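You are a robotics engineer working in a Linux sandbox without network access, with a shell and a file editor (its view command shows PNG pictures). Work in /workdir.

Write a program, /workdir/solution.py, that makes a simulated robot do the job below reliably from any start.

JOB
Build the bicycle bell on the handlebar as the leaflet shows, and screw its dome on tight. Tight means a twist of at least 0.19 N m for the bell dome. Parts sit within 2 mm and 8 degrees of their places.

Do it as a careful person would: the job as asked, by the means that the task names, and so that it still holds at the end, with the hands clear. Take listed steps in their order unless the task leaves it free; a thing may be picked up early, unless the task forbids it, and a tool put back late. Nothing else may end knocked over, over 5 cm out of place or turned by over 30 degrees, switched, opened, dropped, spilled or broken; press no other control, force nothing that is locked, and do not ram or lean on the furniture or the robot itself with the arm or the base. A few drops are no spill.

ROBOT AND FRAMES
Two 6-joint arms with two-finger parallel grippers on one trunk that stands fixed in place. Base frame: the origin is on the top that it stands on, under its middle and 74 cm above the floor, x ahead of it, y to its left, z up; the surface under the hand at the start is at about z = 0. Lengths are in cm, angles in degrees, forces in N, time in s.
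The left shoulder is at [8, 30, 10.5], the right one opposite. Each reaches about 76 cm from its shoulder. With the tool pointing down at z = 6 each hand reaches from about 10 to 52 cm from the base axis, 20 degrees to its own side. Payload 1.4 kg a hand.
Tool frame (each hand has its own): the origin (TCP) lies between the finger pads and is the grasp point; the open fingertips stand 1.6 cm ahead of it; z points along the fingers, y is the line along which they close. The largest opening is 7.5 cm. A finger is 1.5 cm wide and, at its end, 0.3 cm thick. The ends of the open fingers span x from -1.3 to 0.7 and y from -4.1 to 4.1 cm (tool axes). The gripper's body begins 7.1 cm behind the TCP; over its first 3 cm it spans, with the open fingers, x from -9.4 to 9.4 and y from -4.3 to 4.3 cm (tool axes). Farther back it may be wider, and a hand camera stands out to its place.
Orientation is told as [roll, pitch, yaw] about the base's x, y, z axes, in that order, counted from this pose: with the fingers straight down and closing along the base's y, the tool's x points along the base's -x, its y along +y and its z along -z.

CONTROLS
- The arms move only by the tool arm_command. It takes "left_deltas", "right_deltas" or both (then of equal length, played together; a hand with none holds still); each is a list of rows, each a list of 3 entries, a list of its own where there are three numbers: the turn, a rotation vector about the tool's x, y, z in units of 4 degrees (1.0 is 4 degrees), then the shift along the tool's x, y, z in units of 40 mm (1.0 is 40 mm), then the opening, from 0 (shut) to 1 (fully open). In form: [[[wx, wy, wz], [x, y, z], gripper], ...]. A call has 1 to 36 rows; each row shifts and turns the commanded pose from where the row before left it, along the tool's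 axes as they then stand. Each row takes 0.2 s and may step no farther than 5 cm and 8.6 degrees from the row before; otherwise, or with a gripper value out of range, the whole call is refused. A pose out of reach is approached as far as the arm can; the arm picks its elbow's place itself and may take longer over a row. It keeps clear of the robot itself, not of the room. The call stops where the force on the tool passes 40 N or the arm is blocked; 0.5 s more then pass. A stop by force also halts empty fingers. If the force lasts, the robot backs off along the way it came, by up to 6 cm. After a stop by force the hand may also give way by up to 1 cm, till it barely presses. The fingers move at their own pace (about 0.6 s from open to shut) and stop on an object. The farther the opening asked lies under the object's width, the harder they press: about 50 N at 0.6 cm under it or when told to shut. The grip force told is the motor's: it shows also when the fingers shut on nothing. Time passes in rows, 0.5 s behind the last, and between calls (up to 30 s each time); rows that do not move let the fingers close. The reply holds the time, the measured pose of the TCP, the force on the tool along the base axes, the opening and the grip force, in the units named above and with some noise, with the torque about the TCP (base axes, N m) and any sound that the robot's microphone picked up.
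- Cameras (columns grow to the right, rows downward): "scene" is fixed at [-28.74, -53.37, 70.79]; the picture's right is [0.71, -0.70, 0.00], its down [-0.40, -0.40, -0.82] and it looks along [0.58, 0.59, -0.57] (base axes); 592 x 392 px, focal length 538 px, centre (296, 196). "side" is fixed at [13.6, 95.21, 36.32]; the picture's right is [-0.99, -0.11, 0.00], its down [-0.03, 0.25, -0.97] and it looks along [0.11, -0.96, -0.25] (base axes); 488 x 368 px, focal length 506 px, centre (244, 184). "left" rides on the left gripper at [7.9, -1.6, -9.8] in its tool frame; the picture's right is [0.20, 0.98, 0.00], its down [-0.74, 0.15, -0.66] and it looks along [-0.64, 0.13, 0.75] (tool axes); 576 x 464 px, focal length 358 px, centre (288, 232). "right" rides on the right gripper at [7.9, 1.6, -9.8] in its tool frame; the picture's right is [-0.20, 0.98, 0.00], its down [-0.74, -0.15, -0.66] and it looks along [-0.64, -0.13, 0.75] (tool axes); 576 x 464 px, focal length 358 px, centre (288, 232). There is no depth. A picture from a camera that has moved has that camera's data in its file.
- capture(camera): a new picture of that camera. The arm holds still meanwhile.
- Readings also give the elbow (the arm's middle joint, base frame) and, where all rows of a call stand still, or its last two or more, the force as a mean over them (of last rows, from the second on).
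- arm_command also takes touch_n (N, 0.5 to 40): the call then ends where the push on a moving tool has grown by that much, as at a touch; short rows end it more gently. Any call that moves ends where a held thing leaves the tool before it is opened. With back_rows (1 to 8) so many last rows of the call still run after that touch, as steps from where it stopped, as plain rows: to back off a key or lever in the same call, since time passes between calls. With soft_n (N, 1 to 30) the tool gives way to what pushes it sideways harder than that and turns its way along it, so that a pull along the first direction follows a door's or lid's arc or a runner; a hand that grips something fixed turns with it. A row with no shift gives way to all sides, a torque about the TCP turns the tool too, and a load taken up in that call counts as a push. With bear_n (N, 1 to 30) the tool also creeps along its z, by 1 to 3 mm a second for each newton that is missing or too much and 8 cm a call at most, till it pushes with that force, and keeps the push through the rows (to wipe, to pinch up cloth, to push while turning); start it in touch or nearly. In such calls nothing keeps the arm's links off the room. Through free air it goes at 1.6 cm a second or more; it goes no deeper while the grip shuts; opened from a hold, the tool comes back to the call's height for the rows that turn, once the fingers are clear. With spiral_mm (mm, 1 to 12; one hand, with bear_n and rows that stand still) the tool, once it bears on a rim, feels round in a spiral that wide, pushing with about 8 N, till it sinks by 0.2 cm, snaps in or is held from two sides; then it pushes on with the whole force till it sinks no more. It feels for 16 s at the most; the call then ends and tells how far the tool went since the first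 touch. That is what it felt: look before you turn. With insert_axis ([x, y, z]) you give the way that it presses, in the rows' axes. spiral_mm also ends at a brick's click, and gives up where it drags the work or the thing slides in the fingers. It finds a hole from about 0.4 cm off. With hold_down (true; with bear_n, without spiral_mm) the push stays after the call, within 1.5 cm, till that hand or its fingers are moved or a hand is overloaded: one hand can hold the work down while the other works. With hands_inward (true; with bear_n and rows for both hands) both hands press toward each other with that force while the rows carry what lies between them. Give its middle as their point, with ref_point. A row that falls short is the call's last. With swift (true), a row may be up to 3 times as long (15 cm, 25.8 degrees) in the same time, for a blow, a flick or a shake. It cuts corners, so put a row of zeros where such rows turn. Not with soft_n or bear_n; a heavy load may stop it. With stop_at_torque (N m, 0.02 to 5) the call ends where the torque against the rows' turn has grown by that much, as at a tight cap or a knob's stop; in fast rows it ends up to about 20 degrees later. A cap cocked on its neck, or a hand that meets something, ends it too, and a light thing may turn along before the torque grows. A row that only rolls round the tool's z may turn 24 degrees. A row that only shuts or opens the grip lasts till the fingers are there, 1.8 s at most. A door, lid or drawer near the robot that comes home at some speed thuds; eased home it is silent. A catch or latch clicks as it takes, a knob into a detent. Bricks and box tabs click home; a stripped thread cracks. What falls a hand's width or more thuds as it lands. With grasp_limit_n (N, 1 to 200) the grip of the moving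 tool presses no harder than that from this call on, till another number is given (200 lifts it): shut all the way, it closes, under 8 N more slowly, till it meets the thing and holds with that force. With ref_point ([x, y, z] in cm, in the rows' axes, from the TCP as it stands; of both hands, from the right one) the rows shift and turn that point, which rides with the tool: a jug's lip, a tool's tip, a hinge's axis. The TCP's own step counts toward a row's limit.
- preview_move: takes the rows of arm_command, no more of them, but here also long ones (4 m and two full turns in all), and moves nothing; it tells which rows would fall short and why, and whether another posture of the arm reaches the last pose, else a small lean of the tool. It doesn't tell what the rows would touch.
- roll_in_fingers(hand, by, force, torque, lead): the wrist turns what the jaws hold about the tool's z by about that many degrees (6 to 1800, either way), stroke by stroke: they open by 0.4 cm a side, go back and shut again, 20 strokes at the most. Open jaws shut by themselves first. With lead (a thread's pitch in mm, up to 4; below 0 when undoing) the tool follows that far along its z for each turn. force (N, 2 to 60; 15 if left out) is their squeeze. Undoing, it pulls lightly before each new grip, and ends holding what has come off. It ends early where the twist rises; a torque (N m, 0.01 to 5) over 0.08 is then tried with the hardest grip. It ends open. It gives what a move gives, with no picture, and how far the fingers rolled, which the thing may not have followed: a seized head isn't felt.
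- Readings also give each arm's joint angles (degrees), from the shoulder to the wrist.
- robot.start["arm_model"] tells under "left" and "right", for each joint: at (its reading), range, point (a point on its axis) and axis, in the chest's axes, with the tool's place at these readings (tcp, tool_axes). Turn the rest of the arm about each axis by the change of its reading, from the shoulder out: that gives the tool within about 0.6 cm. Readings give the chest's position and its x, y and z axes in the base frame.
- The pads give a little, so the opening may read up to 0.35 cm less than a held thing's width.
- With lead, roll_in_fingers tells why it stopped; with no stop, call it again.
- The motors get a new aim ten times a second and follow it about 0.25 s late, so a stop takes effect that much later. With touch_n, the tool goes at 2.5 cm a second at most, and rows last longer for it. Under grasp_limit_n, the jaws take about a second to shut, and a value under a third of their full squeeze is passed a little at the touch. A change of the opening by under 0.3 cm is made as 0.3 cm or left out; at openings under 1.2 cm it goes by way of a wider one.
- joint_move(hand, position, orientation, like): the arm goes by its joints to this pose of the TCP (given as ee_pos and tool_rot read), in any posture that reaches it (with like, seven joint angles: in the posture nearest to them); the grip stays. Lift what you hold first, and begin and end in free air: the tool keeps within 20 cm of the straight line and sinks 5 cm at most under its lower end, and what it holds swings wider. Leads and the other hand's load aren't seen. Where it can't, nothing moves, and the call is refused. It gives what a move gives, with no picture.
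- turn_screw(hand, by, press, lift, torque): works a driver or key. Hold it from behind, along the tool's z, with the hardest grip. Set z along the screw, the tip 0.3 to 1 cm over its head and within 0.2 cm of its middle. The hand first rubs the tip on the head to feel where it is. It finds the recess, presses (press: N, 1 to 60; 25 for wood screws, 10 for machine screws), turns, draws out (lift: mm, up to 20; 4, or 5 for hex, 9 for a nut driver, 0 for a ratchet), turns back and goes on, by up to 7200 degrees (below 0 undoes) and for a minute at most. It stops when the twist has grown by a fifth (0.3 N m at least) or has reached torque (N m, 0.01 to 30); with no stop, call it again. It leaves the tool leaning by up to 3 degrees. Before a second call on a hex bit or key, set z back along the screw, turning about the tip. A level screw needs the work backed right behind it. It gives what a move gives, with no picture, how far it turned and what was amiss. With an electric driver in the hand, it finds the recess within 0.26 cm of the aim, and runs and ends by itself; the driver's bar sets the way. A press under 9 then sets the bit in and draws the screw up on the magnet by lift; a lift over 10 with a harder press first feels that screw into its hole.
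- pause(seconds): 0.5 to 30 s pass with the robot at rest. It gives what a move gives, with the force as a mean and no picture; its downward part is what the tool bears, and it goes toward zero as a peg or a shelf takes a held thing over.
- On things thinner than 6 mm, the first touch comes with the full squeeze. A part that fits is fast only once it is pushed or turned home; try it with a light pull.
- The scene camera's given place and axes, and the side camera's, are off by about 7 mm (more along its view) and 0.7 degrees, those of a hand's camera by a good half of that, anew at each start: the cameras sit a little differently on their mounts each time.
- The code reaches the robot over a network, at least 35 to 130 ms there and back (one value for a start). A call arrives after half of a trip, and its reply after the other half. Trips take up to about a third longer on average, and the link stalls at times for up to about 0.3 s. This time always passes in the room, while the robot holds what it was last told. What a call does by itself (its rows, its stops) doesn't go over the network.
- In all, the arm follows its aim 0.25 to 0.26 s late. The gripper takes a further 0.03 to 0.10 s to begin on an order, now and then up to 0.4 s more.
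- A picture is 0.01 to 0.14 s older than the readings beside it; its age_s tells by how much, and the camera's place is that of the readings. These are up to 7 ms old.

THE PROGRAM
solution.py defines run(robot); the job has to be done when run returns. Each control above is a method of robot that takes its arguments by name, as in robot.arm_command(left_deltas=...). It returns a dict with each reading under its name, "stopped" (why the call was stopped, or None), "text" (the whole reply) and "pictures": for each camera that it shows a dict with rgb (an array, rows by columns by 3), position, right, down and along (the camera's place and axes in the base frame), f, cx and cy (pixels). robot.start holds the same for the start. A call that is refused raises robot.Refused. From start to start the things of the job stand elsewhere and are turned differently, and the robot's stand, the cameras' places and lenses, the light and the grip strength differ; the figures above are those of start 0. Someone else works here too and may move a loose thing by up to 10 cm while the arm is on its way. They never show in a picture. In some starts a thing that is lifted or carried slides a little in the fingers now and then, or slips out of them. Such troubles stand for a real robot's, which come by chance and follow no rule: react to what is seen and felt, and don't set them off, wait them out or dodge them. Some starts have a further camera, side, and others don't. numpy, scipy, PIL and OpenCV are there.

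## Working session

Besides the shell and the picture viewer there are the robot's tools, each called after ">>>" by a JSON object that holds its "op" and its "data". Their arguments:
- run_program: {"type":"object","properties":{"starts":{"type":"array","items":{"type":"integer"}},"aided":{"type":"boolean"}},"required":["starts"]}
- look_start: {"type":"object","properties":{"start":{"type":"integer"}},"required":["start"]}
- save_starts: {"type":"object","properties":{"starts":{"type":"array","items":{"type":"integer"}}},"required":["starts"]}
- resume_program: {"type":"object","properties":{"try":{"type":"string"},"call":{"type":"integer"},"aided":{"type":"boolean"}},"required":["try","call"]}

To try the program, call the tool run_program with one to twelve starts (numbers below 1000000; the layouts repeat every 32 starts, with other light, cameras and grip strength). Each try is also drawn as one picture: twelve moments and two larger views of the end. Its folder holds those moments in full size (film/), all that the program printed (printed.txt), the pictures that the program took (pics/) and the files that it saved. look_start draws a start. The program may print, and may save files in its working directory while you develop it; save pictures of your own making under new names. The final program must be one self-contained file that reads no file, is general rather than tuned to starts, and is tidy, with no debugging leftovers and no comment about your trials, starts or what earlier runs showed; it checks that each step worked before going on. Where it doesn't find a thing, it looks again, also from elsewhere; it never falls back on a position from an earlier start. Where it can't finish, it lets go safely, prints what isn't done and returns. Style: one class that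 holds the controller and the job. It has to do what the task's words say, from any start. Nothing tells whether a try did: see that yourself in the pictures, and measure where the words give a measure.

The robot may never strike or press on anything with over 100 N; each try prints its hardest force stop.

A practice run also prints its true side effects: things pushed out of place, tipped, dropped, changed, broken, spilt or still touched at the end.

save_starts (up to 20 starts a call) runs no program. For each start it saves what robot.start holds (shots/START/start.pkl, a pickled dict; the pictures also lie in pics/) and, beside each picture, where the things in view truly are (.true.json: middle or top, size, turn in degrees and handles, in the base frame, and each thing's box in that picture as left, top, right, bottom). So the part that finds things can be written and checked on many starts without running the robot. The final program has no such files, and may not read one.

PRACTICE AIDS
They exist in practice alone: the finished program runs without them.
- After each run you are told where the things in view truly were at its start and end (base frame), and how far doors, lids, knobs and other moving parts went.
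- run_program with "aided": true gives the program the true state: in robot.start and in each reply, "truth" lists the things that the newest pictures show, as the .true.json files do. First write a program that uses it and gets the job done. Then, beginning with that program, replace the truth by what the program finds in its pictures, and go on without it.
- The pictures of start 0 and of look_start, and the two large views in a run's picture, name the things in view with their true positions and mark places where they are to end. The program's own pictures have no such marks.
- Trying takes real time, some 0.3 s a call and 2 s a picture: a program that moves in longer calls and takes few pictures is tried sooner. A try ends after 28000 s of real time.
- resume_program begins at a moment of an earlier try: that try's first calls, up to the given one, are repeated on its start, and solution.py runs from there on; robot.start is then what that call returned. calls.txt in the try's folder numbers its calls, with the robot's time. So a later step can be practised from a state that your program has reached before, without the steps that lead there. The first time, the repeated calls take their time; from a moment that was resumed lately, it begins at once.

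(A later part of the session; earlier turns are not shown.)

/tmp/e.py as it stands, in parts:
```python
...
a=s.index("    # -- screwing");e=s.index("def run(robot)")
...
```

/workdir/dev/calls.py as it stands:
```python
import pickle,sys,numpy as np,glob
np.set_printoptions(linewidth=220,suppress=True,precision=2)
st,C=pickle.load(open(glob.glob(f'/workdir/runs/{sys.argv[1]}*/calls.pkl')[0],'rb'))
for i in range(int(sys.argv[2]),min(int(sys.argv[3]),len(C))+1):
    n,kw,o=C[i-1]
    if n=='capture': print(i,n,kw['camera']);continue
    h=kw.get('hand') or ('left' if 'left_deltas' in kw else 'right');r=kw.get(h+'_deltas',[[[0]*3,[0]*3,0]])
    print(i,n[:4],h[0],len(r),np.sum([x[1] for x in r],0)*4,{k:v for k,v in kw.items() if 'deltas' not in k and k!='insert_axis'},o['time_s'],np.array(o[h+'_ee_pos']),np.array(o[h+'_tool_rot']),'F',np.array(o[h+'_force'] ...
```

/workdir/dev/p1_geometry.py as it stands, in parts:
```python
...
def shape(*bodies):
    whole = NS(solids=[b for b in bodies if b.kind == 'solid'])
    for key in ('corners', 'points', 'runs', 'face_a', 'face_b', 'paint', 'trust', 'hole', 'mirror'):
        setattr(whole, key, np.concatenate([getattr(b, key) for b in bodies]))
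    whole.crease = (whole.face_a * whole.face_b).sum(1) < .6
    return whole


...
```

>>> {"op": "run_program", "data": {"starts": [65,66,67,68,69,70]}}

```text
start 65: the program ran to its end; ended at 812 s after 613 calls; force stops 0; side effects: none; picture: runs/027_start65/film.png
truly, at the start (base frame, cm): thumb lever middle [12.5, 21.0, 0.7], turned 4.0 degrees; gear middle [35.7, 23.8, 2.0], turned -108.0 degrees; bridge middle [27.8, 18.5, 2.2], turned -108.0 degrees; striker middle [32.0, 32.9, 0.7], turned -36.0 degrees; bell dome middle [23.1, -29.6, 1.3], turned -157.0 degrees; bell parts board middle [31.6, 20.9, 1.1], turned -108.0 degrees; bell leaflet middle [54.9, 12.2, 13.3], turned -86.0 degrees
truly, at the end (base frame, cm): thumb lever middle [23.1, -1.8, 7.9], turned -89.0 degrees; gear middle [25.5, 0.3, 7.6], turned -138.0 degrees; bridge middle [24.5, -0.5, 8.3], turned -138.0 degrees; striker middle [25.5, -1.0, 8.4], turned -90.0 degrees; bell dome middle [25.5, -1.0, 9.1], turned 53.0 degrees; bell parts board middle [31.6, 20.9, 1.1], turned -108.0 degrees; bell leaflet middle [54.9, 12.2, 13.3], turned -86.0 degrees
   [266 arm_command] STOP stopped in row 2 (left hand): it sank and bears again, or is held from two sides; the commanded pose is now the measured one []
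 363.8 #269 TROUBLE the gear would not go on

start 66: the program crashed; ended at 1342 s after 574 calls; force stops 0; side effects: none; picture: runs/027_start66/film.png
truly, at the start (base frame, cm): thumb lever middle [22.0, -9.1, 0.7], turned 78.0 degrees; gear middle [22.7, 20.9, 2.0], turned -67.0 degrees; bridge middle [20.3, 11.8, 2.2], turned -67.0 degrees; striker middle [36.1, -8.9, 0.7], turned -90.0 degrees; bell dome middle [33.1, -30.1, 1.3], turned 161.0 degrees; bell leaflet middle [56.9, 21.8, 13.3], turned -78.0 degrees; bell parts board middle [21.5, 16.1, 1.1], turned -67.0 degrees
truly, at the end (base frame, cm): thumb lever middle [28.1, -6.8, 7.9], turned -89.0 degrees; gear middle [30.5, -4.7, 7.6], turned 129.0 degrees; bridge middle [20.3, 11.8, 2.2], turned -67.0 degrees; striker middle [36.1, -8.9, 0.7], turned -90.0 degrees; bell dome middle [33.1, -30.1, 1.3], turned 161.0 degrees; bell leaflet middle [56.9, 21.8, 13.3], turned -78.0 degrees; bell parts board middle [21.5, 16.1, 1.1], turned -66.0 degrees; blue plug middle [20.2, 75.0, 0.8], turned 0.0 degrees; white plug middle [11.2, 75.1, 0.6], turned 0.0 degrees
 158.1 #108 TROUBLE the gear is not on its seat
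 326.9 #175 TROUBLE not found: gear
 493.2 #240 TROUBLE not found: gear
 668.7 #308 TROUBLE not found: gear
 838.2 #376 TROUBLE not found: gear
1007.4 #442 TROUBLE not found: gear
1172.0 #508 TROUBLE not found: gear
1340.0 #572 TROUBLE not found: gear
Traceback (most recent call last):
  File "solution.py", line 1310, in run
    BellBuilder(robot).build()  # dedent
    ~~~~~~~~~~~~~~~~~~~~~~~~^^
  File "solution.py", line 1301, in build
    self.install(name)
    ~~~~~~~~~~~~^^^^^^
  File "solution.py", line 1295, in install
    raise Trouble(f'the {name} could not be put on')
<run_path>.Trouble: the gear could not be put on

start 67: the program crashed; ended at 1433 s after 702 calls; force stops 0; side effects: none; picture: runs/027_start67/film.png
truly, at the start (base frame, cm): thumb lever middle [18.2, -17.4, 0.7], turned 84.0 degrees; gear middle [36.0, 10.5, 2.0], turned -96.0 degrees; bridge middle [29.4, 3.7, 2.2], turned -96.0 degrees; striker middle [20.2, 17.5, 0.7], turned 23.0 degrees; bell dome middle [37.1, -30.0, 1.3], turned -34.0 degrees; bell leaflet middle [55.6, 8.4, 13.3], turned -78.0 degrees; bell parts board middle [32.6, 6.8, 1.1], turned -96.0 degrees
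truly, at the end (base frame, cm): thumb lever middle [28.1, -16.7, 7.9], turned -95.0 degrees; gear middle [36.0, 10.5, 2.0], turned -96.0 degrees; bridge middle [29.4, 3.7, 2.2], turned -96.0 degrees; striker middle [20.2, 17.5, 0.7], turned 23.0 degrees; bell dome middle [37.1, -30.0, 1.3], turned -34.0 degrees; bell parts board middle [32.6, 6.8, 1.1], turned -96.0 degrees; bell leaflet middle [55.6, 8.4, 13.3], turned -78.0 degrees
 182.4 #109 TROUBLE the lever could not be lined up
 319.3 #216 TROUBLE the lever could not be lined up
 376.5 #273 TROUBLE the lever is not on its seat
 542.0 #340 TROUBLE not found: lever
 702.7 #410 TROUBLE not found: lever
 856.9 #474 TROUBLE not found: lever
1014.8 #541 TROUBLE not found: lever
1430.6 #700 TROUBLE not found: lever
Traceback (most recent call last):
  File "solution.py", line 1310, in run
    BellBuilder(robot).build()  # dedent
    ~~~~~~~~~~~~~~~~~~~~~~~~^^
  File "solution.py", line 1301, in build
    self.install(name)
    ~~~~~~~~~~~~^^^^^^
  File "solution.py", line 1295, in install
    raise Trouble(f'the {name} could not be put on')
<run_path>.Trouble: the lever could not be put on

start 68: the program crashed; ended at 1503 s after 687 calls; force stops 0; side effects: none; picture: runs/027_start68/film.png
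truly, at the start (base frame, cm): thumb lever middle [24.2, -5.1, 0.7], turned -171.0 degrees; gear middle [26.5, 19.7, 2.0], turned -118.0 degrees; bridge middle [17.9, 15.7, 2.2], turned -118.0 degrees; striker middle [37.5, 27.3, 0.7], turned 148.0 degrees; bell dome middle [38.5, -32.0, 1.3], turned -78.0 degrees; bell leaflet middle [57.3, 19.1, 13.3], turned -102.0 degrees; bell parts board middle [22.0, 17.5, 1.1], turned -118.0 degrees
truly, at the end (base frame, cm): thumb lever middle [28.1, -6.8, 7.9], turned -88.0 degrees; gear middle [31.0, -4.9, 8.1], turned 63.0 degrees; bridge middle [17.9, 15.8, 2.2], turned -117.0 degrees; striker middle [37.5, 27.3, 0.7], turned 148.0 degrees; bell dome middle [38.5, -32.0, 1.3], turned -78.0 degrees; bell leaflet middle [57.3, 19.1, 13.3], turned -102.0 degrees; bell parts board middle [22.0, 17.6, 1.1], turned -118.0 degrees
   [217 arm_command] STOP stopped in row 2 (left hand): it sank and bears again, or is held from two sides; the commanded pose is now the measured one []
   [221 arm_command] STOP stopped in row 2 (left hand): the held thing left the tool; the commanded pose is now the measured one []
 305.6 #221 TROUBLE the left arm was stopped: stopped in row 2 (left hand): the held thing left the tool; the commanded pose is now the measured one
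 492.6 #291 TROUBLE not found: gear
 666.1 #356 TROUBLE not found: gear
 828.9 #422 TROUBLE not found: gear
1009.6 #490 TROUBLE not found: gear
1164.3 #554 TROUBLE not found: gear
1336.5 #619 TROUBLE not found: gear
1501.1 #685 TROUBLE not found: gear
Traceback (most recent call last):
  File "solution.py", line 1310, in run
    BellBuilder(robot).build()  # dedent
    ~~~~~~~~~~~~~~~~~~~~~~~~^^
  File "solution.py", line 1301, in build
    self.install(name)
    ~~~~~~~~~~~~^^^^^^
  File "solution.py", line 1295, in install
    raise Trouble(f'the {name} could not be put on')
<run_path>.Trouble: the gear could not be put on

start 69: the program ran to its end; ended at 692 s after 491 calls; force stops 0; side effects: none; picture: runs/027_start69/film.png
truly, at the start (base frame, cm): thumb lever middle [25.9, 23.1, 0.7], turned -99.0 degrees; gear middle [21.7, 14.0, 2.0], turned -88.0 degrees; bridge middle [16.2, 6.3, 2.2], turned -88.0 degrees; striker middle [15.7, -5.7, 0.7], turned 120.0 degrees; bell dome middle [21.0, -33.0, 1.3], turned 94.0 degrees; bell leaflet middle [53.1, 2.4, 13.3], turned -95.0 degrees; bell parts board middle [18.9, 9.9, 1.1], turned -88.0 degrees
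truly, at the end (base frame, cm): thumb lever middle [23.3, -12.0, 8.0], turned -58.0 degrees; gear middle [25.5, -9.6, 7.6], turned 163.0 degrees; bridge middle [24.6, -10.6, 8.3], turned 43.0 degrees; striker middle [25.5, -11.0, 8.4], turned 89.0 degrees; bell dome middle [25.5, -11.0, 9.1], turned -28.0 degrees; bell parts board middle [18.9, 9.9, 1.1], turned -88.0 degrees; bell leaflet middle [53.1, 2.4, 13.3], turned -95.0 degrees; white plug middle [6.2, 70.1, 0.6], turned 0.0 degrees
 354.0 #263 TROUBLE the bridge would not go on

start 70: the program ran to its end; ended at 770 s after 570 calls; force stops 0; side effects: none; picture: runs/027_start70/film.png
truly, at the start (base frame, cm): thumb lever middle [18.5, 6.8, 0.7], turned 120.0 degrees; gear middle [35.7, 15.1, 2.0], turned -96.0 degrees; bridge middle [29.1, 8.2, 2.2], turned -96.0 degrees; striker middle [23.7, -9.0, 0.7], turned 121.0 degrees; bell dome middle [49.5, -27.6, 1.3], turned -26.0 degrees; bell parts board middle [32.3, 11.4, 1.1], turned -96.0 degrees; bell leaflet middle [53.7, 10.8, 13.3], turned -81.0 degrees
truly, at the end (base frame, cm): thumb lever middle [28.1, -16.8, 7.9], turned -88.0 degrees; gear middle [30.5, -14.7, 7.6], turned -43.0 degrees; striker middle [30.5, -16.0, 8.4], turned 89.0 degrees; bell dome middle [30.5, -16.0, 9.1], turned 15.0 degrees; bell parts board middle [32.3, 11.4, 1.1], turned -96.0 degrees; bell leaflet middle [53.7, 10.8, 13.3], turned -81.0 degrees
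 134.3 #90 TROUBLE the gear is not between the fingers
   [175 arm_command] STOP stopped in row 2 (right hand): it sank and bears again, or is held from two sides; the commanded pose is now the measured one []
 344.6 #257 TROUBLE the gear could not be lined up
 375.6 #281 TROUBLE the gear is not between the fingers
 399.4 #300 TROUBLE the gear is not between the fingers
```

```bash
cd /workdir/runs; grep -v "tight route\|settle\|spotted" 027_start66/log.txt | cut -c1-170 | awk '/plan gear/{p=1} p' | head -50; echo; grep -v "tight route\|spotted" 027_start67/log.txt | cut -c1-170 | head -48
```

```text
 106.2 #65 plan gear left stop 1 total 0.52 efforts 0.14 0.38 pick [   9.46    3.87 -135.26   22.58   20.8     3.48] put [-4.13  7.28 59.07 30.16 -4.75  9.18]
 119.6 #68 anchor board 0.88 0.84 [ 0.01  0.07  0.2   0.25 -0.05 -0.04]
 119.6 #68 hover gear [ 0.66  0.72  1.1  -0.96  1.03  0.1   0.15  0.36] 1.0 [-0.11  0.11 -0.57 -0.12 -0.15  0.09]
 125.4 #74 lower bears [-0.11  0.32 -0.01 -0.05  0.06 -0.13] [ 0.25  0.11  0.01 -0.4   3.4   4.8 ]
 126.2 #75 touch 0.64 -0.15 drift [-0.01 -0.07 -0.2  -0.31  0.13 -0.07]
 127.6 #77 close gear [ 0.59  0.63  2.74 -0.37 -0.51  0.06  0.11  0.17] 1.0 [ 0.03 -0.01  0.28 -0.02  0.14  0.  ]
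 132.3 #83 lower free [ 0.05 -0.12  0.15  0.04  0.    0.11]
 133.3 #84 grip 1.72 35.4 [ 0.32  0.16  0.1  -0.   -0.02  0.09]
 142.6 #88 anchor bell 0.66 0.78 [ 0.18  0.31 -0.13 -0.1  -0.12  0.11]
 142.6 #88 hold gear [0.6 0.6] [-0.01  0.2  -0.05 -0.03 -0.01 -0.  ]
 142.6 #88 line up 3.3 [ 0.01 -0.12 -0.21 -0.05 -0.24  0.18]
 143.8 #90 anchor bell 0.66 0.77 [ 0.04  0.21 -0.25 -0.14 -0.1  -0.1 ]
 143.8 #90 hold gear [0.62 0.62] [ 0.02  0.19 -0.02 -0.   -0.   -0.  ]
 143.8 #90 line up 3.3 [ 0.46  0.22 -0.52 -0.18 -0.09 -0.13]
 147.9 #95 anchor bell 0.61 0.67 [ 0.05 -0.14  0.06  0.09  0.02  0.07]
 147.9 #95 hold gear [0.67 0.68] [ 0.   -0.02 -0.01 -0.   -0.   -0.  ]
 147.9 #95 line up 1.53 [-0.11 -0.15  0.1   0.03  0.04  0.35]
 154.4 #103 lower bears [ 0.26  0.1   0.14 -0.02  0.03 -0.05] [0.03 0.01 0.02 2.   2.6  5.3 ]
 155.2 #105 anchor bell 0.65 0.72 [ 0.13 -0.09  0.09  0.04  0.04  0.04]
 155.2 #105 hold gear [0.61 0.63] [ 0.   -0.08 -0.01  0.01 -0.   -0.  ]
 155.2 #105 home? [ 0.32  0.05  0.22  0.02  0.03 -0.08]
 158.1 #108 anchor bell 0.61 0.8 [-0.02  0.08 -0.07 -0.04  0.1  -0.08]
 158.1 #108 inspect gear [0.63 0.75] 0.82 [ 2.6  -2.84 -0.1   0.09  0.23 -0.49]
 158.1 #108 TROUBLE the gear is not on its seat
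 326.9 #175 TROUBLE not found: gear
 493.2 #240 TROUBLE not found: gear
 668.7 #308 TROUBLE not found: gear
 838.2 #376 TROUBLE not found: gear
1007.4 #442 TROUBLE not found: gear
1172.0 #508 TROUBLE not found: gear
1340.0 #572 TROUBLE not found: gear

  54.1 #28 plan lever right stop 1 total 0.53 efforts 0.1 0.43 pick [  0.     0.   -38.39  16.97 -17.86   1.98] put [ -0.     0.   147.94  27.71 -16.63   9.28]
  72.0 #30 hover lever [ 0.    0.    0.98 -1.    0.9  -0.04  0.01  0.06] 0.92 [ 0.02 -0.03 -4.09 -0.1  -1.03  0.01]
  72.0 #30 plan lever right stop 1 total 0.53 efforts 0.1 0.43 pick [  0.     0.   -59.81  22.11 -18.84   1.98] put [ -0.     0.   147.94  27.71 -16.63   9.28]
  75.7 #32 hover lever [ 0.78  0.78 -0.71 -0.1  -0.12  0.   -0.    0.  ] 1.0 [-0.37 -0.04 -0.6   0.    0.06  0.02]
  77.1 #34 close lever [ 0.76  0.76 -1.25 -0.35 -0.13  0.01 -0.02 -0.02] 0.97 [-0.26  0.03  0.08 -0.09  0.1   0.  ]
  81.0 #38 lower free [ 0.13 -0.08 -0.04  0.02  0.03 -0.01]
  82.0 #39 grip 0.72 59.0 [ 0.04 -0.13 -0.04  0.02  0.03 -0.01]
  91.7 #43 anchor bell 0.54 0.93 [ 0.3   0.7  -0.12  0.07  0.02 -0.07]
  91.7 #43 hold lever [0.46 0.58] [-1.51  2.08  0.02 -0.17  0.01  0.27]
  91.7 #43 line up 3.3 [ 2.5   1.89 -0.54  0.19 -0.14  0.03]
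  94.0 #46 anchor bell 0.5 0.92 [ 0.01  0.08 -0.14 -0.   -0.05  0.01]
  94.0 #46 hold lever [0.61 0.62] [-0.09  0.03 -0.32 -0.02 -0.    0.  ]
  94.0 #46 line up 3.3 [ 0.34 -0.12 -0.23  0.1   0.05  0.21]
  98.4 #51 anchor bell 0.43 0.9 [-0.01 -0.11  0.16  0.01  0.06  0.04]
  98.4 #51 hold lever [0.6  0.63] [-0.09  0.14  0.   -0.01 -0.    0.01]
  98.4 #51 line up 1.53 [ 0.09 -0.02  0.06  0.01  0.01  0.04]
 102.4 #55 lower bears [-0.3   0.11  0.09 -0.03 -0.01 -0.85] [0.24 0.2  0.01 0.2  4.   4.1 ]
 120.5 #57 spiral [-0.47  2.45  0.72 -0.12 -0.08 -0.83] [-0.8  1.   6.7]
 121.3 #59 anchor bell 0.37 0.87 [ 0.07  0.24  0.   -0.05 -0.05 -0.07]
 121.3 #59 hold lever [0.54 0.57] [-0.05 -0.1   1.14 -0.02 -0.    0.01]
 121.3 #59 home? [-0.7   2.44  1.47 -0.16 -0.14 -0.9 ]
 126.8 #64 settle 3 [-0.09 -0.07  0.02  0.01  0.08 -0.04]
 126.8 #65 anchor bell 0.43 0.9 [-0.14 -0.27 -0.14  0.11 -0.04  0.06]
 126.8 #65 hold lever [0.6  0.63] [-0.1  -0.14  0.35 -0.    0.    0.01]
 126.8 #65 line up 1.53 [-0.21 -0.53  0.22  0.11  0.05  0.02]
 129.9 #69 anchor bell 0.43 0.9 [-0.07  0.09  0.1  -0.02  0.    0.03]
 129.9 #69 hold lever [0.59 0.61] [-0.05 -0.01  0.04 -0.   -0.    0.  ]
 129.9 #69 line up 1.53 [-0.15  0.05  0.26 -0.01 -0.01  0.05]
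 134.8 #74 lower bears [-0.21  0.32 -0.03  0.01  0.   -0.82] [ 0.19 -0.    0.03  0.9   2.4   3.6 ]
 153.1 #76 spiral [-1.74  2.78 -0.34 -0.13 -0.07 -0.78] [-1.9  0.2  7.7]
 153.9 #78 anchor bell 0.36 0.88 [-0.12  0.34 -0.05 -0.07 -0.09 -0.12]
 153.9 #78 hold lever [0.57 0.6 ] [-0.13 -0.62  1.87 -0.02 -0.    0.  ]
 153.9 #78 home? [-2.07  2.03  1.25 -0.12 -0.11 -0.88]
 159.3 #83 settle 3 [ 0.53 -0.93  0.29  0.3   0.28  0.12]
 159.3 #84 anchor bell 0.41 0.92 [ 0.16 -0.53  0.03  0.16  0.11  0.09]
 159.3 #84 hold lever [0.59 0.61] [-0.11 -0.41  0.26  0.    0.    0.  ]
 159.3 #84 line up 1.53 [ 0.59 -1.89  0.56  0.49  0.4   0.19]
 163.3 #88 settle 3 [ 0.62 -0.85  0.18  0.4   0.33  0.13]
 163.3 #89 anchor bell 0.41 0.92 [ 0.05 -0.15  0.07  0.04  0.05  0.06]
 163.3 #89 hold lever [0.59 0.6 ] [-0.06 -0.21  0.15 -0.    0.    0.  ]
 163.3 #89 line up 1.53 [ 0.63 -1.22  0.39  0.48  0.4   0.18]
 167.9 #93 settle 3 [-2.3   2.92 -0.72 -1.01 -0.92 -0.42]
 167.9 #94 anchor bell 0.49 0.82 [-0.1   0.04 -0.09 -0.02 -0.05 -0.08]
 167.9 #94 hold lever [0.62 0.62] [-0.01 -0.35  0.71 -0.01 -0.    0.  ]
 167.9 #94 line up 1.53 [-2.57  2.61 -0.13 -1.14 -1.06 -0.5 ]
 173.0 #98 settle 3 [-1.31  1.57 -0.15 -0.68 -0.53 -0.17]
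 173.0 #99 anchor bell 0.43 0.8 [-0.4   0.45 -0.14 -0.27 -0.22 -0.04]
 173.0 #99 hold lever [0.58 0.58] [-0.03 -0.06  0.24 -0.    0.    0.  ]
```

View /workdir/runs/027_start67/show0.png

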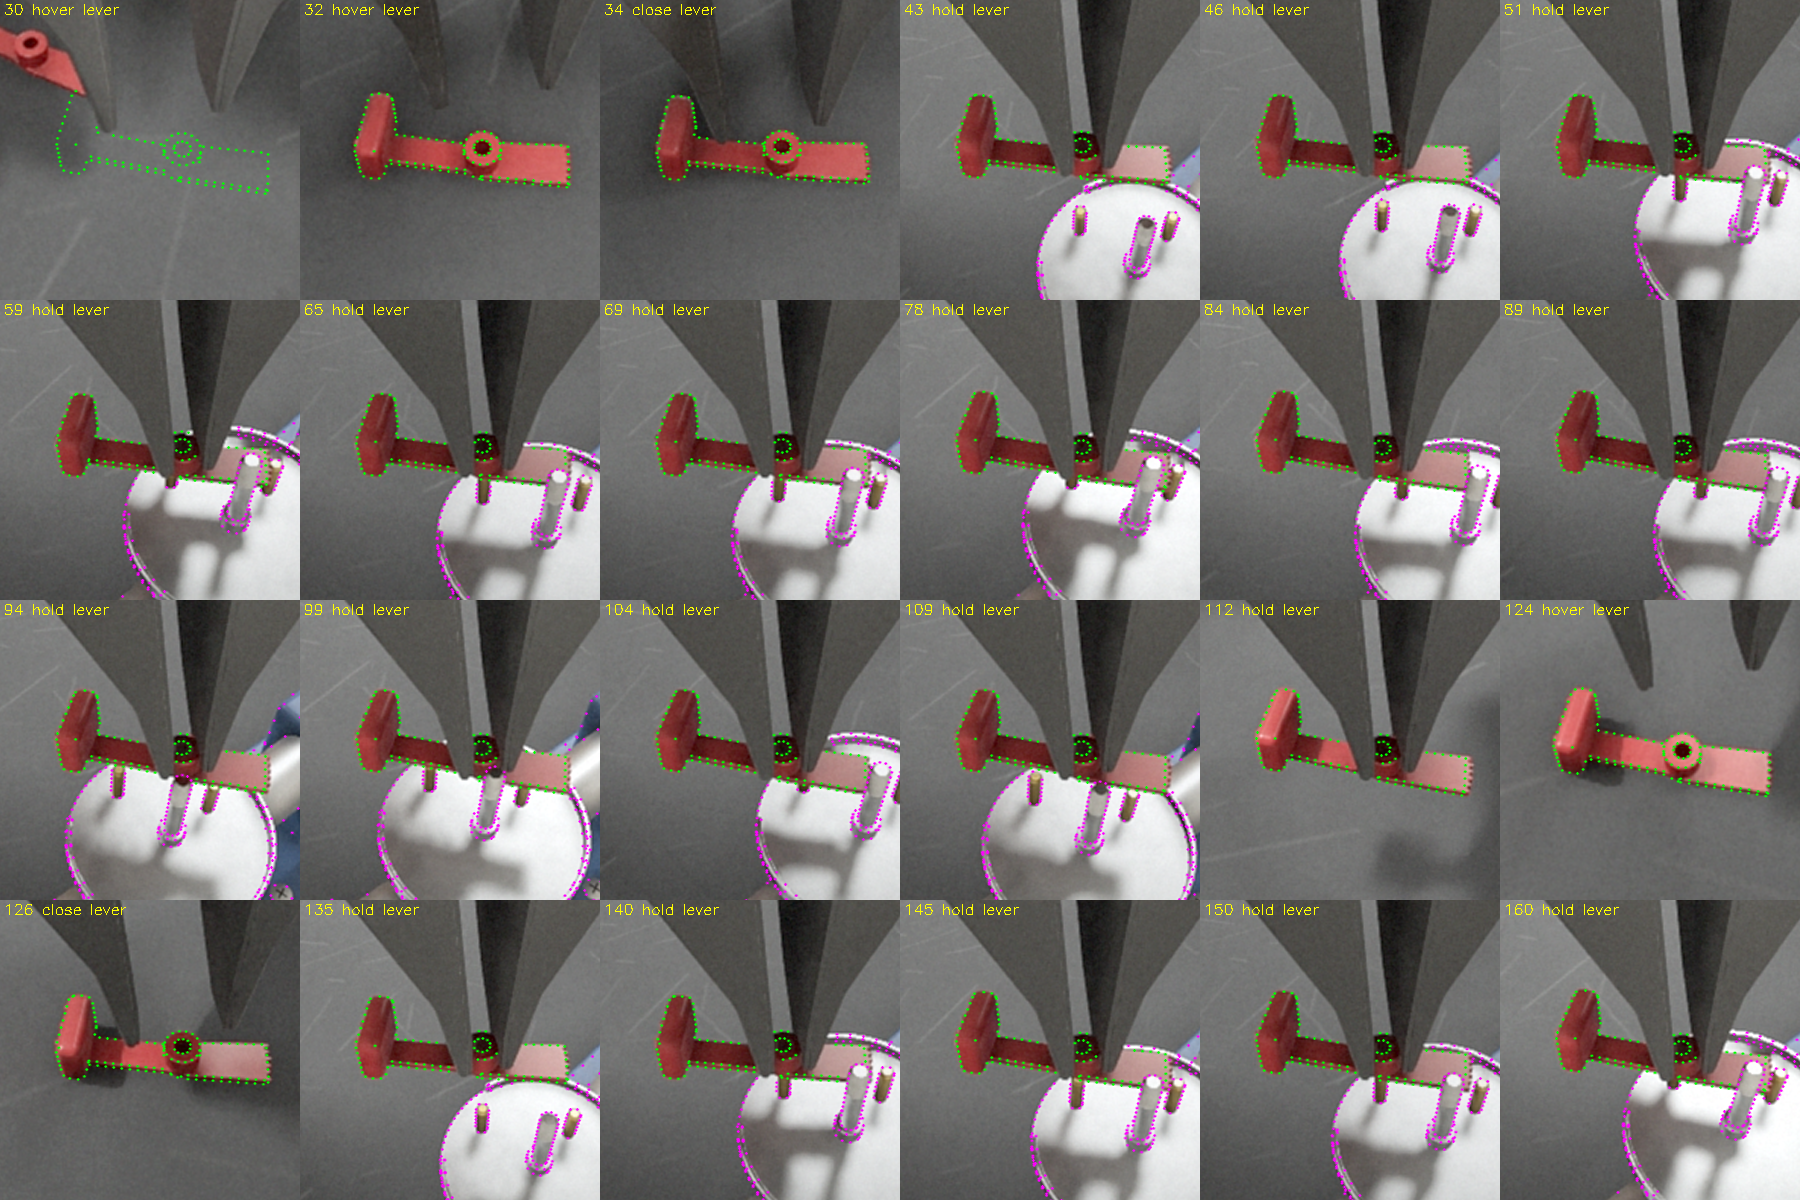

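```bash
cd /workdir/dev; python calls.py 027_start67 74 98 | cut -c1-200; cat > seats.sh <<'E'
for d in "$@"; do echo "== $d"; grep -h "plan \|spiral\|home?\|inspect\|TROUBLE\| start \|twists\|lower bears" /workdir/runs/$d/log.txt | awk '/lower bears/{l=$0;next} /spiral|home\?| start /{if(l){sub(/\] \[.*/,"]",l);print l};l=""} /plan /{sub(/total.*/,"")} {print}' | cut -c8-130 | sed 's/  */ /g' | grep -v "not found"; done
E
sh seats.sh 027_start65 027_start68 027_start69 027_start70
```

```text
74 arm_ r 1 [0.03 0.04 0.22] {} 134.8 [ 28.49 -16.44  10.37] [ -3.8  -3.6 147.4] F [-0.6  0.7  3.6] T [-0.02  0.03 -0.01] 0.72 58.6 
75 arm_ r 1 [-0.03 -0.02 -0.34] {} 135.6 [ 28.53 -16.51  10.4 ] [ -3.8  -3.6 147.4] F [-1.4  0.9  0.1] T [ 0.   -0.01 -0.02] 0.72 59.2 
76 arm_ r 2 [0 0 0] {'bear_n': 6, 'spiral_mm': 2.5} 153.1 [ 28.52 -16.44  10.35] [ -6.4  -2.3 147.8] F [-1.9  0.2  7.7] T [0.   0.   0.05] 0.72 59.2 
77 arm_ r 1 [-0.1   0.1  -0.31] {} 153.9 [ 28.47 -16.5   10.35] [ -6.2  -2.6 148. ] F [-1.8  0.2  4.6] T [ 0.02 -0.01  0.01] 0.72 58.7 
78 capture right
79 arm_ r 3 [-0.05 -0.14 -1.24] {} 155.7 [ 27.85 -17.    10.69] [ -3.7  -3.6 147.7] F [ 0.4 -0.5 -0.4] T [ 0.03 -0.02 -0.02] 0.72 59.0 
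80 arm_ r 2 [ 0.35 -0.74 -0.25] {} 156.8 [ 28.14 -16.84  10.79] [ -2.4  -3.8 148.8] F [-2.  -1.2 -1. ] T [ 0.07 -0.01 -0.02] 0.72 59.0 
81 arm_ r 1 [ 0.2  -0.44 -0.17] {} 157.6 [ 28.14 -16.81  10.86] [ -2.5  -3.7 149. ] F [ 0.6 -0.3  0.6] T [-0.03  0.05  0.01] 0.72 58.9 
82 arm_ r 1 [ 0.22 -0.41 -0.1 ] {} 158.5 [ 28.23 -16.84  10.85] [ -2.4  -3.7 148.9] F [-2.  -0.8  0.1] T [ 0.   -0.01 -0.02] 0.72 59.2 
83 arm_ r 1 [ 0.13 -0.39 -0.11] {} 159.3 [ 28.25 -16.86  10.85] [ -2.5  -3.8 148.8] F [-2.6 -1.1  0.4] T [-0.04  0.02  0.  ] 0.7 59.5 
84 capture right
85 arm_ r 1 [ 0.14 -0.54 -0.18] {} 160.8 [ 28.2  -16.76  10.92] [ -2.7  -3.6 149.2] F [-2.8 -0.7 -0.4] T [0.02 0.06 0.01] 0.7 59.6 
86 arm_ r 1 [ 0.25 -0.48 -0.12] {} 161.6 [ 28.21 -16.77  10.91] [ -3.   -3.1 149.4] F [-3.2 -2.4  0.6] T [-0.06  0.05 -0.03] 0.7 58.9 
87 arm_ r 1 [ 0.23 -0.48 -0.12] {} 162.5 [ 28.22 -16.75  10.9 ] [ -3.1  -3.  149.3] F [-5.1 -2.8 -0.3] T [-0.07  0.08 -0.02] 0.7 58.5 
88 arm_ r 1 [ 0.24 -0.46 -0.13] {} 163.3 [ 28.27 -16.81  10.92] [ -3.   -2.9 149.2] F [-6.4 -3.6 -1.6] T [-0.04  0.02  0.03] 0.7 59.4 
89 capture right
90 arm_ r 2 [ 0.17 -0.54 -0.16] {} 164.9 [ 28.26 -16.76  10.94] [ -3.   -2.9 149.4] F [-5.1 -2.4  0.1] T [-0.07  0.05  0.03] 0.7 59.2 
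91 arm_ r 1 [ 0.2  -0.5  -0.15] {} 165.8 [ 28.25 -16.69  10.94] [ -2.8  -2.8 149.6] F [-6.8 -4.8 -2. ] T [-0.07  0.08 -0.01] 0.7 59.1 
92 arm_ r 1 [ 0.25 -0.45 -0.16] {} 166.6 [ 29.72 -15.45  11.55] [ -7.3  -1.2 149.7] F [-5.4 -3.1  0.1] T [ 0.04  0.1  -0.06] 0.7 58.9 
93 arm_ r 3 [-0.38  1.41  0.3 ] {} 167.9 [ 29.73 -15.53  11.56] [ -7.6  -0.7 150.4] F [-3.  -0.8 -1.1] T [ 0.01  0.06 -0.03] 0.7 59.0 
94 capture right
95 arm_ r 3 [-0.45  1.4   0.38] {} 169.7 [ 29.67 -15.55  11.55] [ -7.4  -0.5 151.1] F [-1.2  0.5  1.2] T [ 0.07  0.06 -0.01] 0.7 59.3 
96 arm_ r 3 [-0.42  1.34  0.38] {} 170.9 [ 29.52 -15.86  11.4 ] [ -6.3  -0.6 150.8] F [-0.3  2.4  0.2] T [ 0.01  0.05 -0.01] 0.72 59.0 
97 arm_ r 2 [-0.44  0.98  0.28] {} 171.9 [ 29.41 -15.94  11.22] [ -5.5  -0.9 150.6] F [-1.5  1.4 -0.6] T [ 0.01 -0.05  0.04] 0.72 59.3 
98 arm_ r 2 [-0.38  0.84  0.12] {} 173.0 [ 29.37 -15.95  11.22] [ -6.   -1.  150.4] F [-1.   3.  -0.3] T [ 0.03 -0.08 -0.03] 0.72 58.7 
== 027_start65
#28 plan lever left stop 21 
#49 plan lever right stop 1 
#81 lower bears [-0.35 0.18 -0.24 0.01 -0.01 -0.88]
#83 spiral [-1.74 1.21 0.21 0.02 -0.01 -0.82] [0. 0.2 8.5]
#85 home? [-1.71 1.18 -0.24 -0.02 0.07 -0.93]
#106 lower bears [-0.51 0.11 0.01 -0. -0.17 0.25]
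#108 home? [-0.61 -0.05 -0.07 -0.05 -0.23 0.26]
#111 inspect lever [0.76 0.81] 0.87 [-2.89 4.69 0. -0.03 -0.03 -0.1 ]
#111 plan gear left stop 1 
#173 lower bears [ 0.02 -0.2 0.11 -0.02 -0.01 -0.23]
#175 spiral [ 2.51 -0.02 1.48 -0.04 -0.01 -0.18] [-2.2 1.4 5.9]
#177 home? [ 2.82 -0.34 0.79 0.02 0.11 -0.3 ]
#201 lower bears [ 0.25 0.11 0.15 -0.04 -0.01 -0.19]
#203 spiral [ 2.79 -0.65 1.38 -0.04 0.01 -0.16] [-2.2 1.4 6.3]
#205 home? [ 3.02 -1.23 0.37 0.02 0.1 -0.29]
#243 lower bears [-0.1 0.06 -0.09 -0.03 -0.01 -0.2 ]
#245 spiral [ 0.98 0.41 1.11 0.06 0.11 -0.17] [-0.7 2.5 5.9]
#247 home? [ 1.18 0.32 0.5 0.02 0.1 -0.26]
#264 lower bears [ 0.08 0.22 -0.01 0.03 -0.05 -1.2 ]
#266 spiral [ 2.82 -0.71 0.31 0.24 0.18 -0.35] [ 0.6 0.4 -0.3]
#268 home? [ 2.94 -0.56 0.51 0.07 0.04 -0.38]
#269 TROUBLE the gear would not go on
#278 plan gear left stop 1 
#326 lower bears [ 0.38 -0. 0.08 0.02 -0.01 0.08]
#328 spiral [ 1.47 -1.26 0.88 0.02 0.03 0.16] [-1.2 2.4 6.7]
#330 home? [ 1.7 -1.27 0.8 0.03 0.08 -0.01]
#333 inspect gear [0.54 0.58] 0.72 [ 2.43 -0.55 -0.68 0.01 -0. -0. ]
#333 plan bridge left stop 1 
#377 lower bears [ 0.37 0.43 0.02 0.03 -0.03 0.06]
#379 home? [ 0.47 0.11 -0.34 0.01 0.03 -0.01]
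#382 inspect bridge [0.94 0.94] 0.65 [ 1.13 1.26 -1.26 0.02 0. 0.04]
#382 plan striker left stop 1 
#440 lower bears [ 0.25 0.23 -0. -0.03 -0.05 -0.01]
#442 home? [ 0.24 1.09 0.03 -0.01 -0.04 -0.07]
#445 inspect striker [0.73 0.73] 0.94 [ 0.87 3.94 0.46 -0.01 -0.02 -0.12]
#445 plan dome right stop 1 
#493 lower bears [-0.27 0.2 0.03 -0.03 0. -0.11]
#496 start [ 0.1 -0.17 -0.03] [-1.8, 0.8, 4.3] [-0.05, 0.09, 0.07]
#609 twists [0. 0.15 0.15 0.14 0.08 0.14 0.19 0.24 0.28 0.24 0.31 0.24 0.29 0.35 0.24 0.31 0.3 0.4 0.45]
#612 inspect dome [0.53 0.53] 1.0 [ 0.44 0.7 -1.1 -0.04 0.03 0.2 ]
#612 inspect lever [0.83 0.89] 0.25 [-0.68 2.78 -0.07 -0.01 -0.02 0.02]
== 027_start68
#28 plan lever left stop 1 
#35 plan lever left stop 20 
#56 plan lever right stop 1 
#99 lower bears [-0.3 0.23 -0.14 -0.07 -0.02 0.14]
#101 home? [ 0.16 0.06 -0.01 -0.03 -0.04 0.09]
#104 inspect lever [0.73 0.77] 0.82 [-2.74 4.66 -1.06 -0.05 -0.04 -0.06]
#104 plan gear left stop 1 
#156 lower bears [ 0.84 0.66 0.06 -0.14 0.02 -0.67]
#158 spiral [ 0.47 -1.01 1.37 0.01 0.19 -0.48] [-0.2 3.1 7.3]
#160 home? [ 0.22 -1.08 0.16 -0.13 0.07 -0.63]
#182 lower bears [ 0.7 0.18 0.05 -0.06 0.13 -0.66]
#184 spiral [ 0.1 -1.57 0.91 0.05 0.23 -0.45] [0.3 3.4 8.4]
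#186 home? [ 0.23 -1.78 0.36 -0.14 0.07 -0.64]
#215 lower bears [ 0.36 0.24 0.05 0.01 -0.01 -1.31]
#217 spiral [ 1.95 0.93 -0.26 -0.23 0.44 -0.59] [-0.6 -1.1 -0.7]
#219 home? [-8.55 5.46 -3.78 -0.58 0.05 -0.5 ]
#221 TROUBLE the left arm was stopped: stopped in row 2 (left hand): the held thing left the tool; the commanded pose is no
== 027_start69
#30 plan lever left stop 1 
#67 lower bears [ 0.49 0.25 -0.17 0.03 -0.03 0.11]
#69 home? [ 0.84 0.27 0.58 0.06 -0.07 -0.23]
#72 inspect lever [0.76 0.77] 0.86 [-2.92 4.94 2.77 -0.05 -0.02 -0.06]
#72 plan gear right stop 1 
#133 lower bears [-0.03 0.15 -0.22 0.12 -0.06 -0.08]
#135 home? [ 0.1 0.12 -0.05 0.09 0.06 -0.11]
#138 inspect gear [0.55 0.59] 0.69 [ 2.08 0.29 0.02 0.01 -0.01 -0.01]
#138 plan bridge right stop 1 
#165 lower bears [-0.46 -0.15 -0.06 -0.01 -0.11 -0.25]
#167 spiral [ 0.26 -1.22 0.09 0. -0.16 -0.24] [-1.1 -2.2 7.7]
#169 home? [ 0.38 -1.6 -0.4 0.01 -0.14 -0.31]
#187 lower bears [-0.17 0.06 0.03 0.02 -0.08 -0.23]
#189 spiral [-0.15 -0.92 -0.94 0.06 -0.13 -0.21] [-0.5 -4. 6.7]
#191 home? [-0.03 -0.9 -0.56 0. -0.04 -0.28]
#224 lower bears [-0.3 0. 0.14 0.02 -0.03 -0.21]
#226 spiral [ 0.08 0.28 0.81 0.17 -0.28 -0.22] [ 1. -2.4 8.4]
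#228 home? [ 0.26 -0.14 0.19 0.06 -0.11 -0.28]
#258 lower bears [-0.2 0.25 0. 0.03 -0.08 -0.24]
#260 spiral [-0.64 -1.25 -0.06 -0.11 -0. -0.19] [-0.2 -1.4 8.7]
#262 home? [-0.86 -1.62 -0.36 -0.01 -0.05 -0.31]
#263 TROUBLE the bridge would not go on
#275 plan bridge right stop 1 
#312 lower bears [-0.8 0.29 0.12 -0.02 0.03 -0.06]
#314 home? [-0.73 0.51 0.36 0. -0.07 0.01]
#317 inspect bridge [0.6 0.58] 0.76 [ 1.81 0.78 2.42 0.02 0. -0. ]
#317 plan striker right stop 1 
#379 lower bears [-0.09 0.09 -0.22 0.06 -0.08 -0.11]
#381 home? [ 0.11 0.92 0.71 0.05 0.03 -0.14]
#384 inspect striker [0.71 0.72] 0.93 [-0.99 2.34 0.24 0. 0.03 -0.1 ]
#384 plan dome right stop 1 
#386 plan dome right stop 1 
#420 lower bears [-0.09 0.27 -0.04 -0.04 -0.05 -0.13]
#423 start [0.02 0.01 0.02] [-1.0, -0.9, 7.4] [-0.07, -0.35, 0.03]
#487 twists [0. 0.23 0.14 0.2 0.21 0.21 0.25 0.24 0.27 0.3 0.3 0.3 0.24 0.39 0.46]
#490 inspect dome [0.44 0.47] 1.0 [ 1.2 -0.01 -0.55 -0.09 0.06 0.08]
#490 inspect lever [0.75 0.29] 0.28 [ -3.28 2.15 -28.55 0. -0.01 -0.04]
== 027_start70
#28 plan lever right stop 1 
#64 lower bears [-0.14 0.17 0.06 -0.09 -0.03 0.03]
#66 home? [ 0.61 0.36 0.16 -0. -0.01 0.05]
#69 inspect lever [0.74 0.75] 0.86 [-1.71 5.55 1.42 -0.03 0. -0.02]
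#69 plan gear right stop 1 
#72 plan gear right stop 1 
#90 TROUBLE the gear is not between the fingers
#94 plan gear left stop 2 
#126 plan gear right stop 1 
#173 lower bears [ 0.56 -0.43 -0.06 0.01 -0.12 -1.59]
#175 spiral [-0.33 0.38 -0.19 -0.98 -0.74 -0.88] [-0.3 -1.2 -0.6]
#177 home? [ 1.97 -1.24 -0.14 -0.58 -0.52 -0.89]
#189 lower bears [-0.3 0.11 -0.19 0.02 0.01 -1.55]
#191 spiral [-1.16 1.8 0.64 -0.07 0.01 -1.5 ] [-1.3 -0.2 6.7]
#193 home? [-1.14 1.75 0.2 -0.1 0.01 -1.55]
#222 lower bears [ 0.05 -0.01 0.13 0. 0.05 -1.52]
#224 spiral [-1.43 1.4 0.75 -0.01 0.15 -1.54] [-0.9 0.5 6. ]
#226 home? [-0.94 1.05 0.3 0.05 0.04 -1.55]
#257 TROUBLE the gear could not be lined up
#268 plan gear right stop 1 
#281 TROUBLE the gear is not between the fingers
#285 plan gear right stop 1 
#300 TROUBLE the gear is not between the fingers
#304 plan gear right stop 1 
#340 lower bears [ 0.04 -0.34 -0.08 0.1 -0.02 -0.05]
#342 home? [-0.03 -0.19 0.21 0.04 0.09 -0.08]
#345 inspect gear [0.42 0.43] 0.69 [ 8.07 -3.94 -1.15 0. -0.01 0.02]
#345 plan bridge right stop 1 
#387 lower bears [-0.41 0.44 -0.08 -0.04 -0.07 0.09]
#389 home? [-0.24 0.43 0.3 0.06 -0.03 0.14]
#392 inspect bridge [0.84 0.86] 0.63 [ 1.46 0.26 1.77 -0. 0.01 0.05]
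#392 plan striker right stop 1 
#444 lower bears [-0.16 0.22 -0.26 0.08 -0.09 -0.11]
#446 home? [-0.22 0.72 -0.08 0.03 0.02 -0.13]
#449 inspect striker [0.73 0.73] 0.93 [-1.15 3.24 -0.05 -0. 0.02 -0.12]
#449 plan dome right stop 1 
#506 lower bears [-0.04 0.08 -0.18 -0.02 0.04 -0.06]
#509 start [-0.05 -0.34 0.04] [-0.2, 0.5, 9.9] [-0.18, -0.05, 0.05]
#566 twists [0. 0.15 0.2 0.18 0.25 0.21 0.23 0.26 0.26 0.29 0.3 0.27 0.54]
#569 inspect dome [0.38 0.34] 1.0 [-1.32 -3.21 -6.65 -0.04 -0.01 0.41]
#569 inspect lever [0.82 0.89] 0.29 [ 1.5 1.36 -1.24 -0.04 -0.05 0.13]
```

```bash
cd /workdir/dev; cat > shw.py <<'E'
# python shw.py RUN first last [cols] : overlay tiles by index
import sys,cv2,numpy as np,glob
T=[]
for f in sorted(glob.glob(f'/workdir/runs/{sys.argv[1]}/show*.png'),key=lambda f:int(f.split('show')[-1][:-4])):
    im=cv2.imread(f);T+=[im[r:r+300,c:c+300] for r in range(0,im.shape[0],300) for c in range(0,im.shape[1],300)]
T=T[int(sys.argv[2]):int(sys.argv[3])];n=int(sys.argv[4]) if len(sys.argv)>4 else 6
T+=[0*T[0]]*(-len(T)%n)
cv2.imwrite('/tmp/a.png',np.vstack([np.hstack(T[i:i+n]) for i in range(0,len(T),n)]))
E
python shw.py 027_start68 12 36; grep -v "tight route\|spotted\|settle\|anchor bell" ../runs/027_start68/log.txt | awk '/plan gear/{p=1} p' | cut -c8-150 | sed 's/  */ /g' | head -24
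```

```text
#104 plan gear left stop 1 total 0.55 efforts 0.14 0.41 pick [ 9.42 3.9 -134.76 25.73 19.87 3.48] put [-4.26 7.23 60.94 30.53 -4.
#107 anchor board 0.83 0.76 [ 0.02 0.01 -0.15 -0.15 -0.44 0.11]
#107 hover gear [ 0.63 0.7 0.5 1.8 -0.56 0.07 0.15 0.33] 1.0 [0.04 0.02 0.58 0.06 0.15 0.02]
#114 lower bears [-0.12 0.18 -0.07 -0.05 -0.06 -0.1 ] [0.17 0.02 0.03 0.5 3.5 5.4 ]
#115 touch 0.64 -0.18 drift [-0.02 -0.01 0.15 0.2 0.38 -0.13]
#117 close gear [ 0.59 0.65 0.41 -1.05 0.43 0.09 0.17 0.3 ] 1.0 [ 0.04 -0.04 -0.11 0.01 0.17 -0. ]
#124 lower free [-0.07 -0.02 -0.11 0.05 -0.12 0.07]
#125 grip 1.68 41.8 [-0.07 -0.02 -0.01 0.06 -0.1 0.07]
#129 hold gear [0.49 0.54] [-0.15 -0.06 -0.31 -0.08 -0.02 -0. ]
#129 line up 3.3 [ 0.05 -0.65 -0.42 -0.09 -0.07 -0.08]
#134 hold gear [0.53 0.56] [-0.07 -0.01 -0.25 -0.01 -0. -0. ]
#134 line up 1.53 [ 0.62 -0.27 -0.25 -0.04 0.05 0.14]
#136 hold gear [0.52 0.56] [-0.06 -0.11 -0.15 0. -0. -0. ]
#136 line up 1.53 [0.14 0.2 0. 0.05 0.04 0.03]
#138 hold gear [0.51 0.55] [-0.04 -0.04 -0.07 0. 0. -0. ]
#138 line up 1.53 [-0.01 0.19 -0.07 0.05 0.06 -0.01]
#143 hold gear [0.53 0.56] [-0.05 -0.05 -0.18 -0.01 -0. -0. ]
#143 line up 1.53 [-0.34 0.15 0.16 0.03 0.07 -0.19]
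#148 hold gear [0.53 0.56] [-0.05 -0.03 -0.09 0.01 0. -0. ]
#148 line up 1.53 [ 0.24 0.1 -0.11 0.02 -0.01 0.2 ]
#156 lower bears [ 0.84 0.66 0.06 -0.14 0.02 -0.67] [0.25 0.09 0.02 2.1 1.9 4. ]
#158 spiral [ 0.47 -1.01 1.37 0.01 0.19 -0.48] [-0.2 3.1 7.3]
#160 hold gear [0.51 0.55] [-0.02 -0.12 -0.17 -0.01 0.01 -0. ]
#160 home? [ 0.22 -1.08 0.16 -0.13 0.07 -0.63]
```

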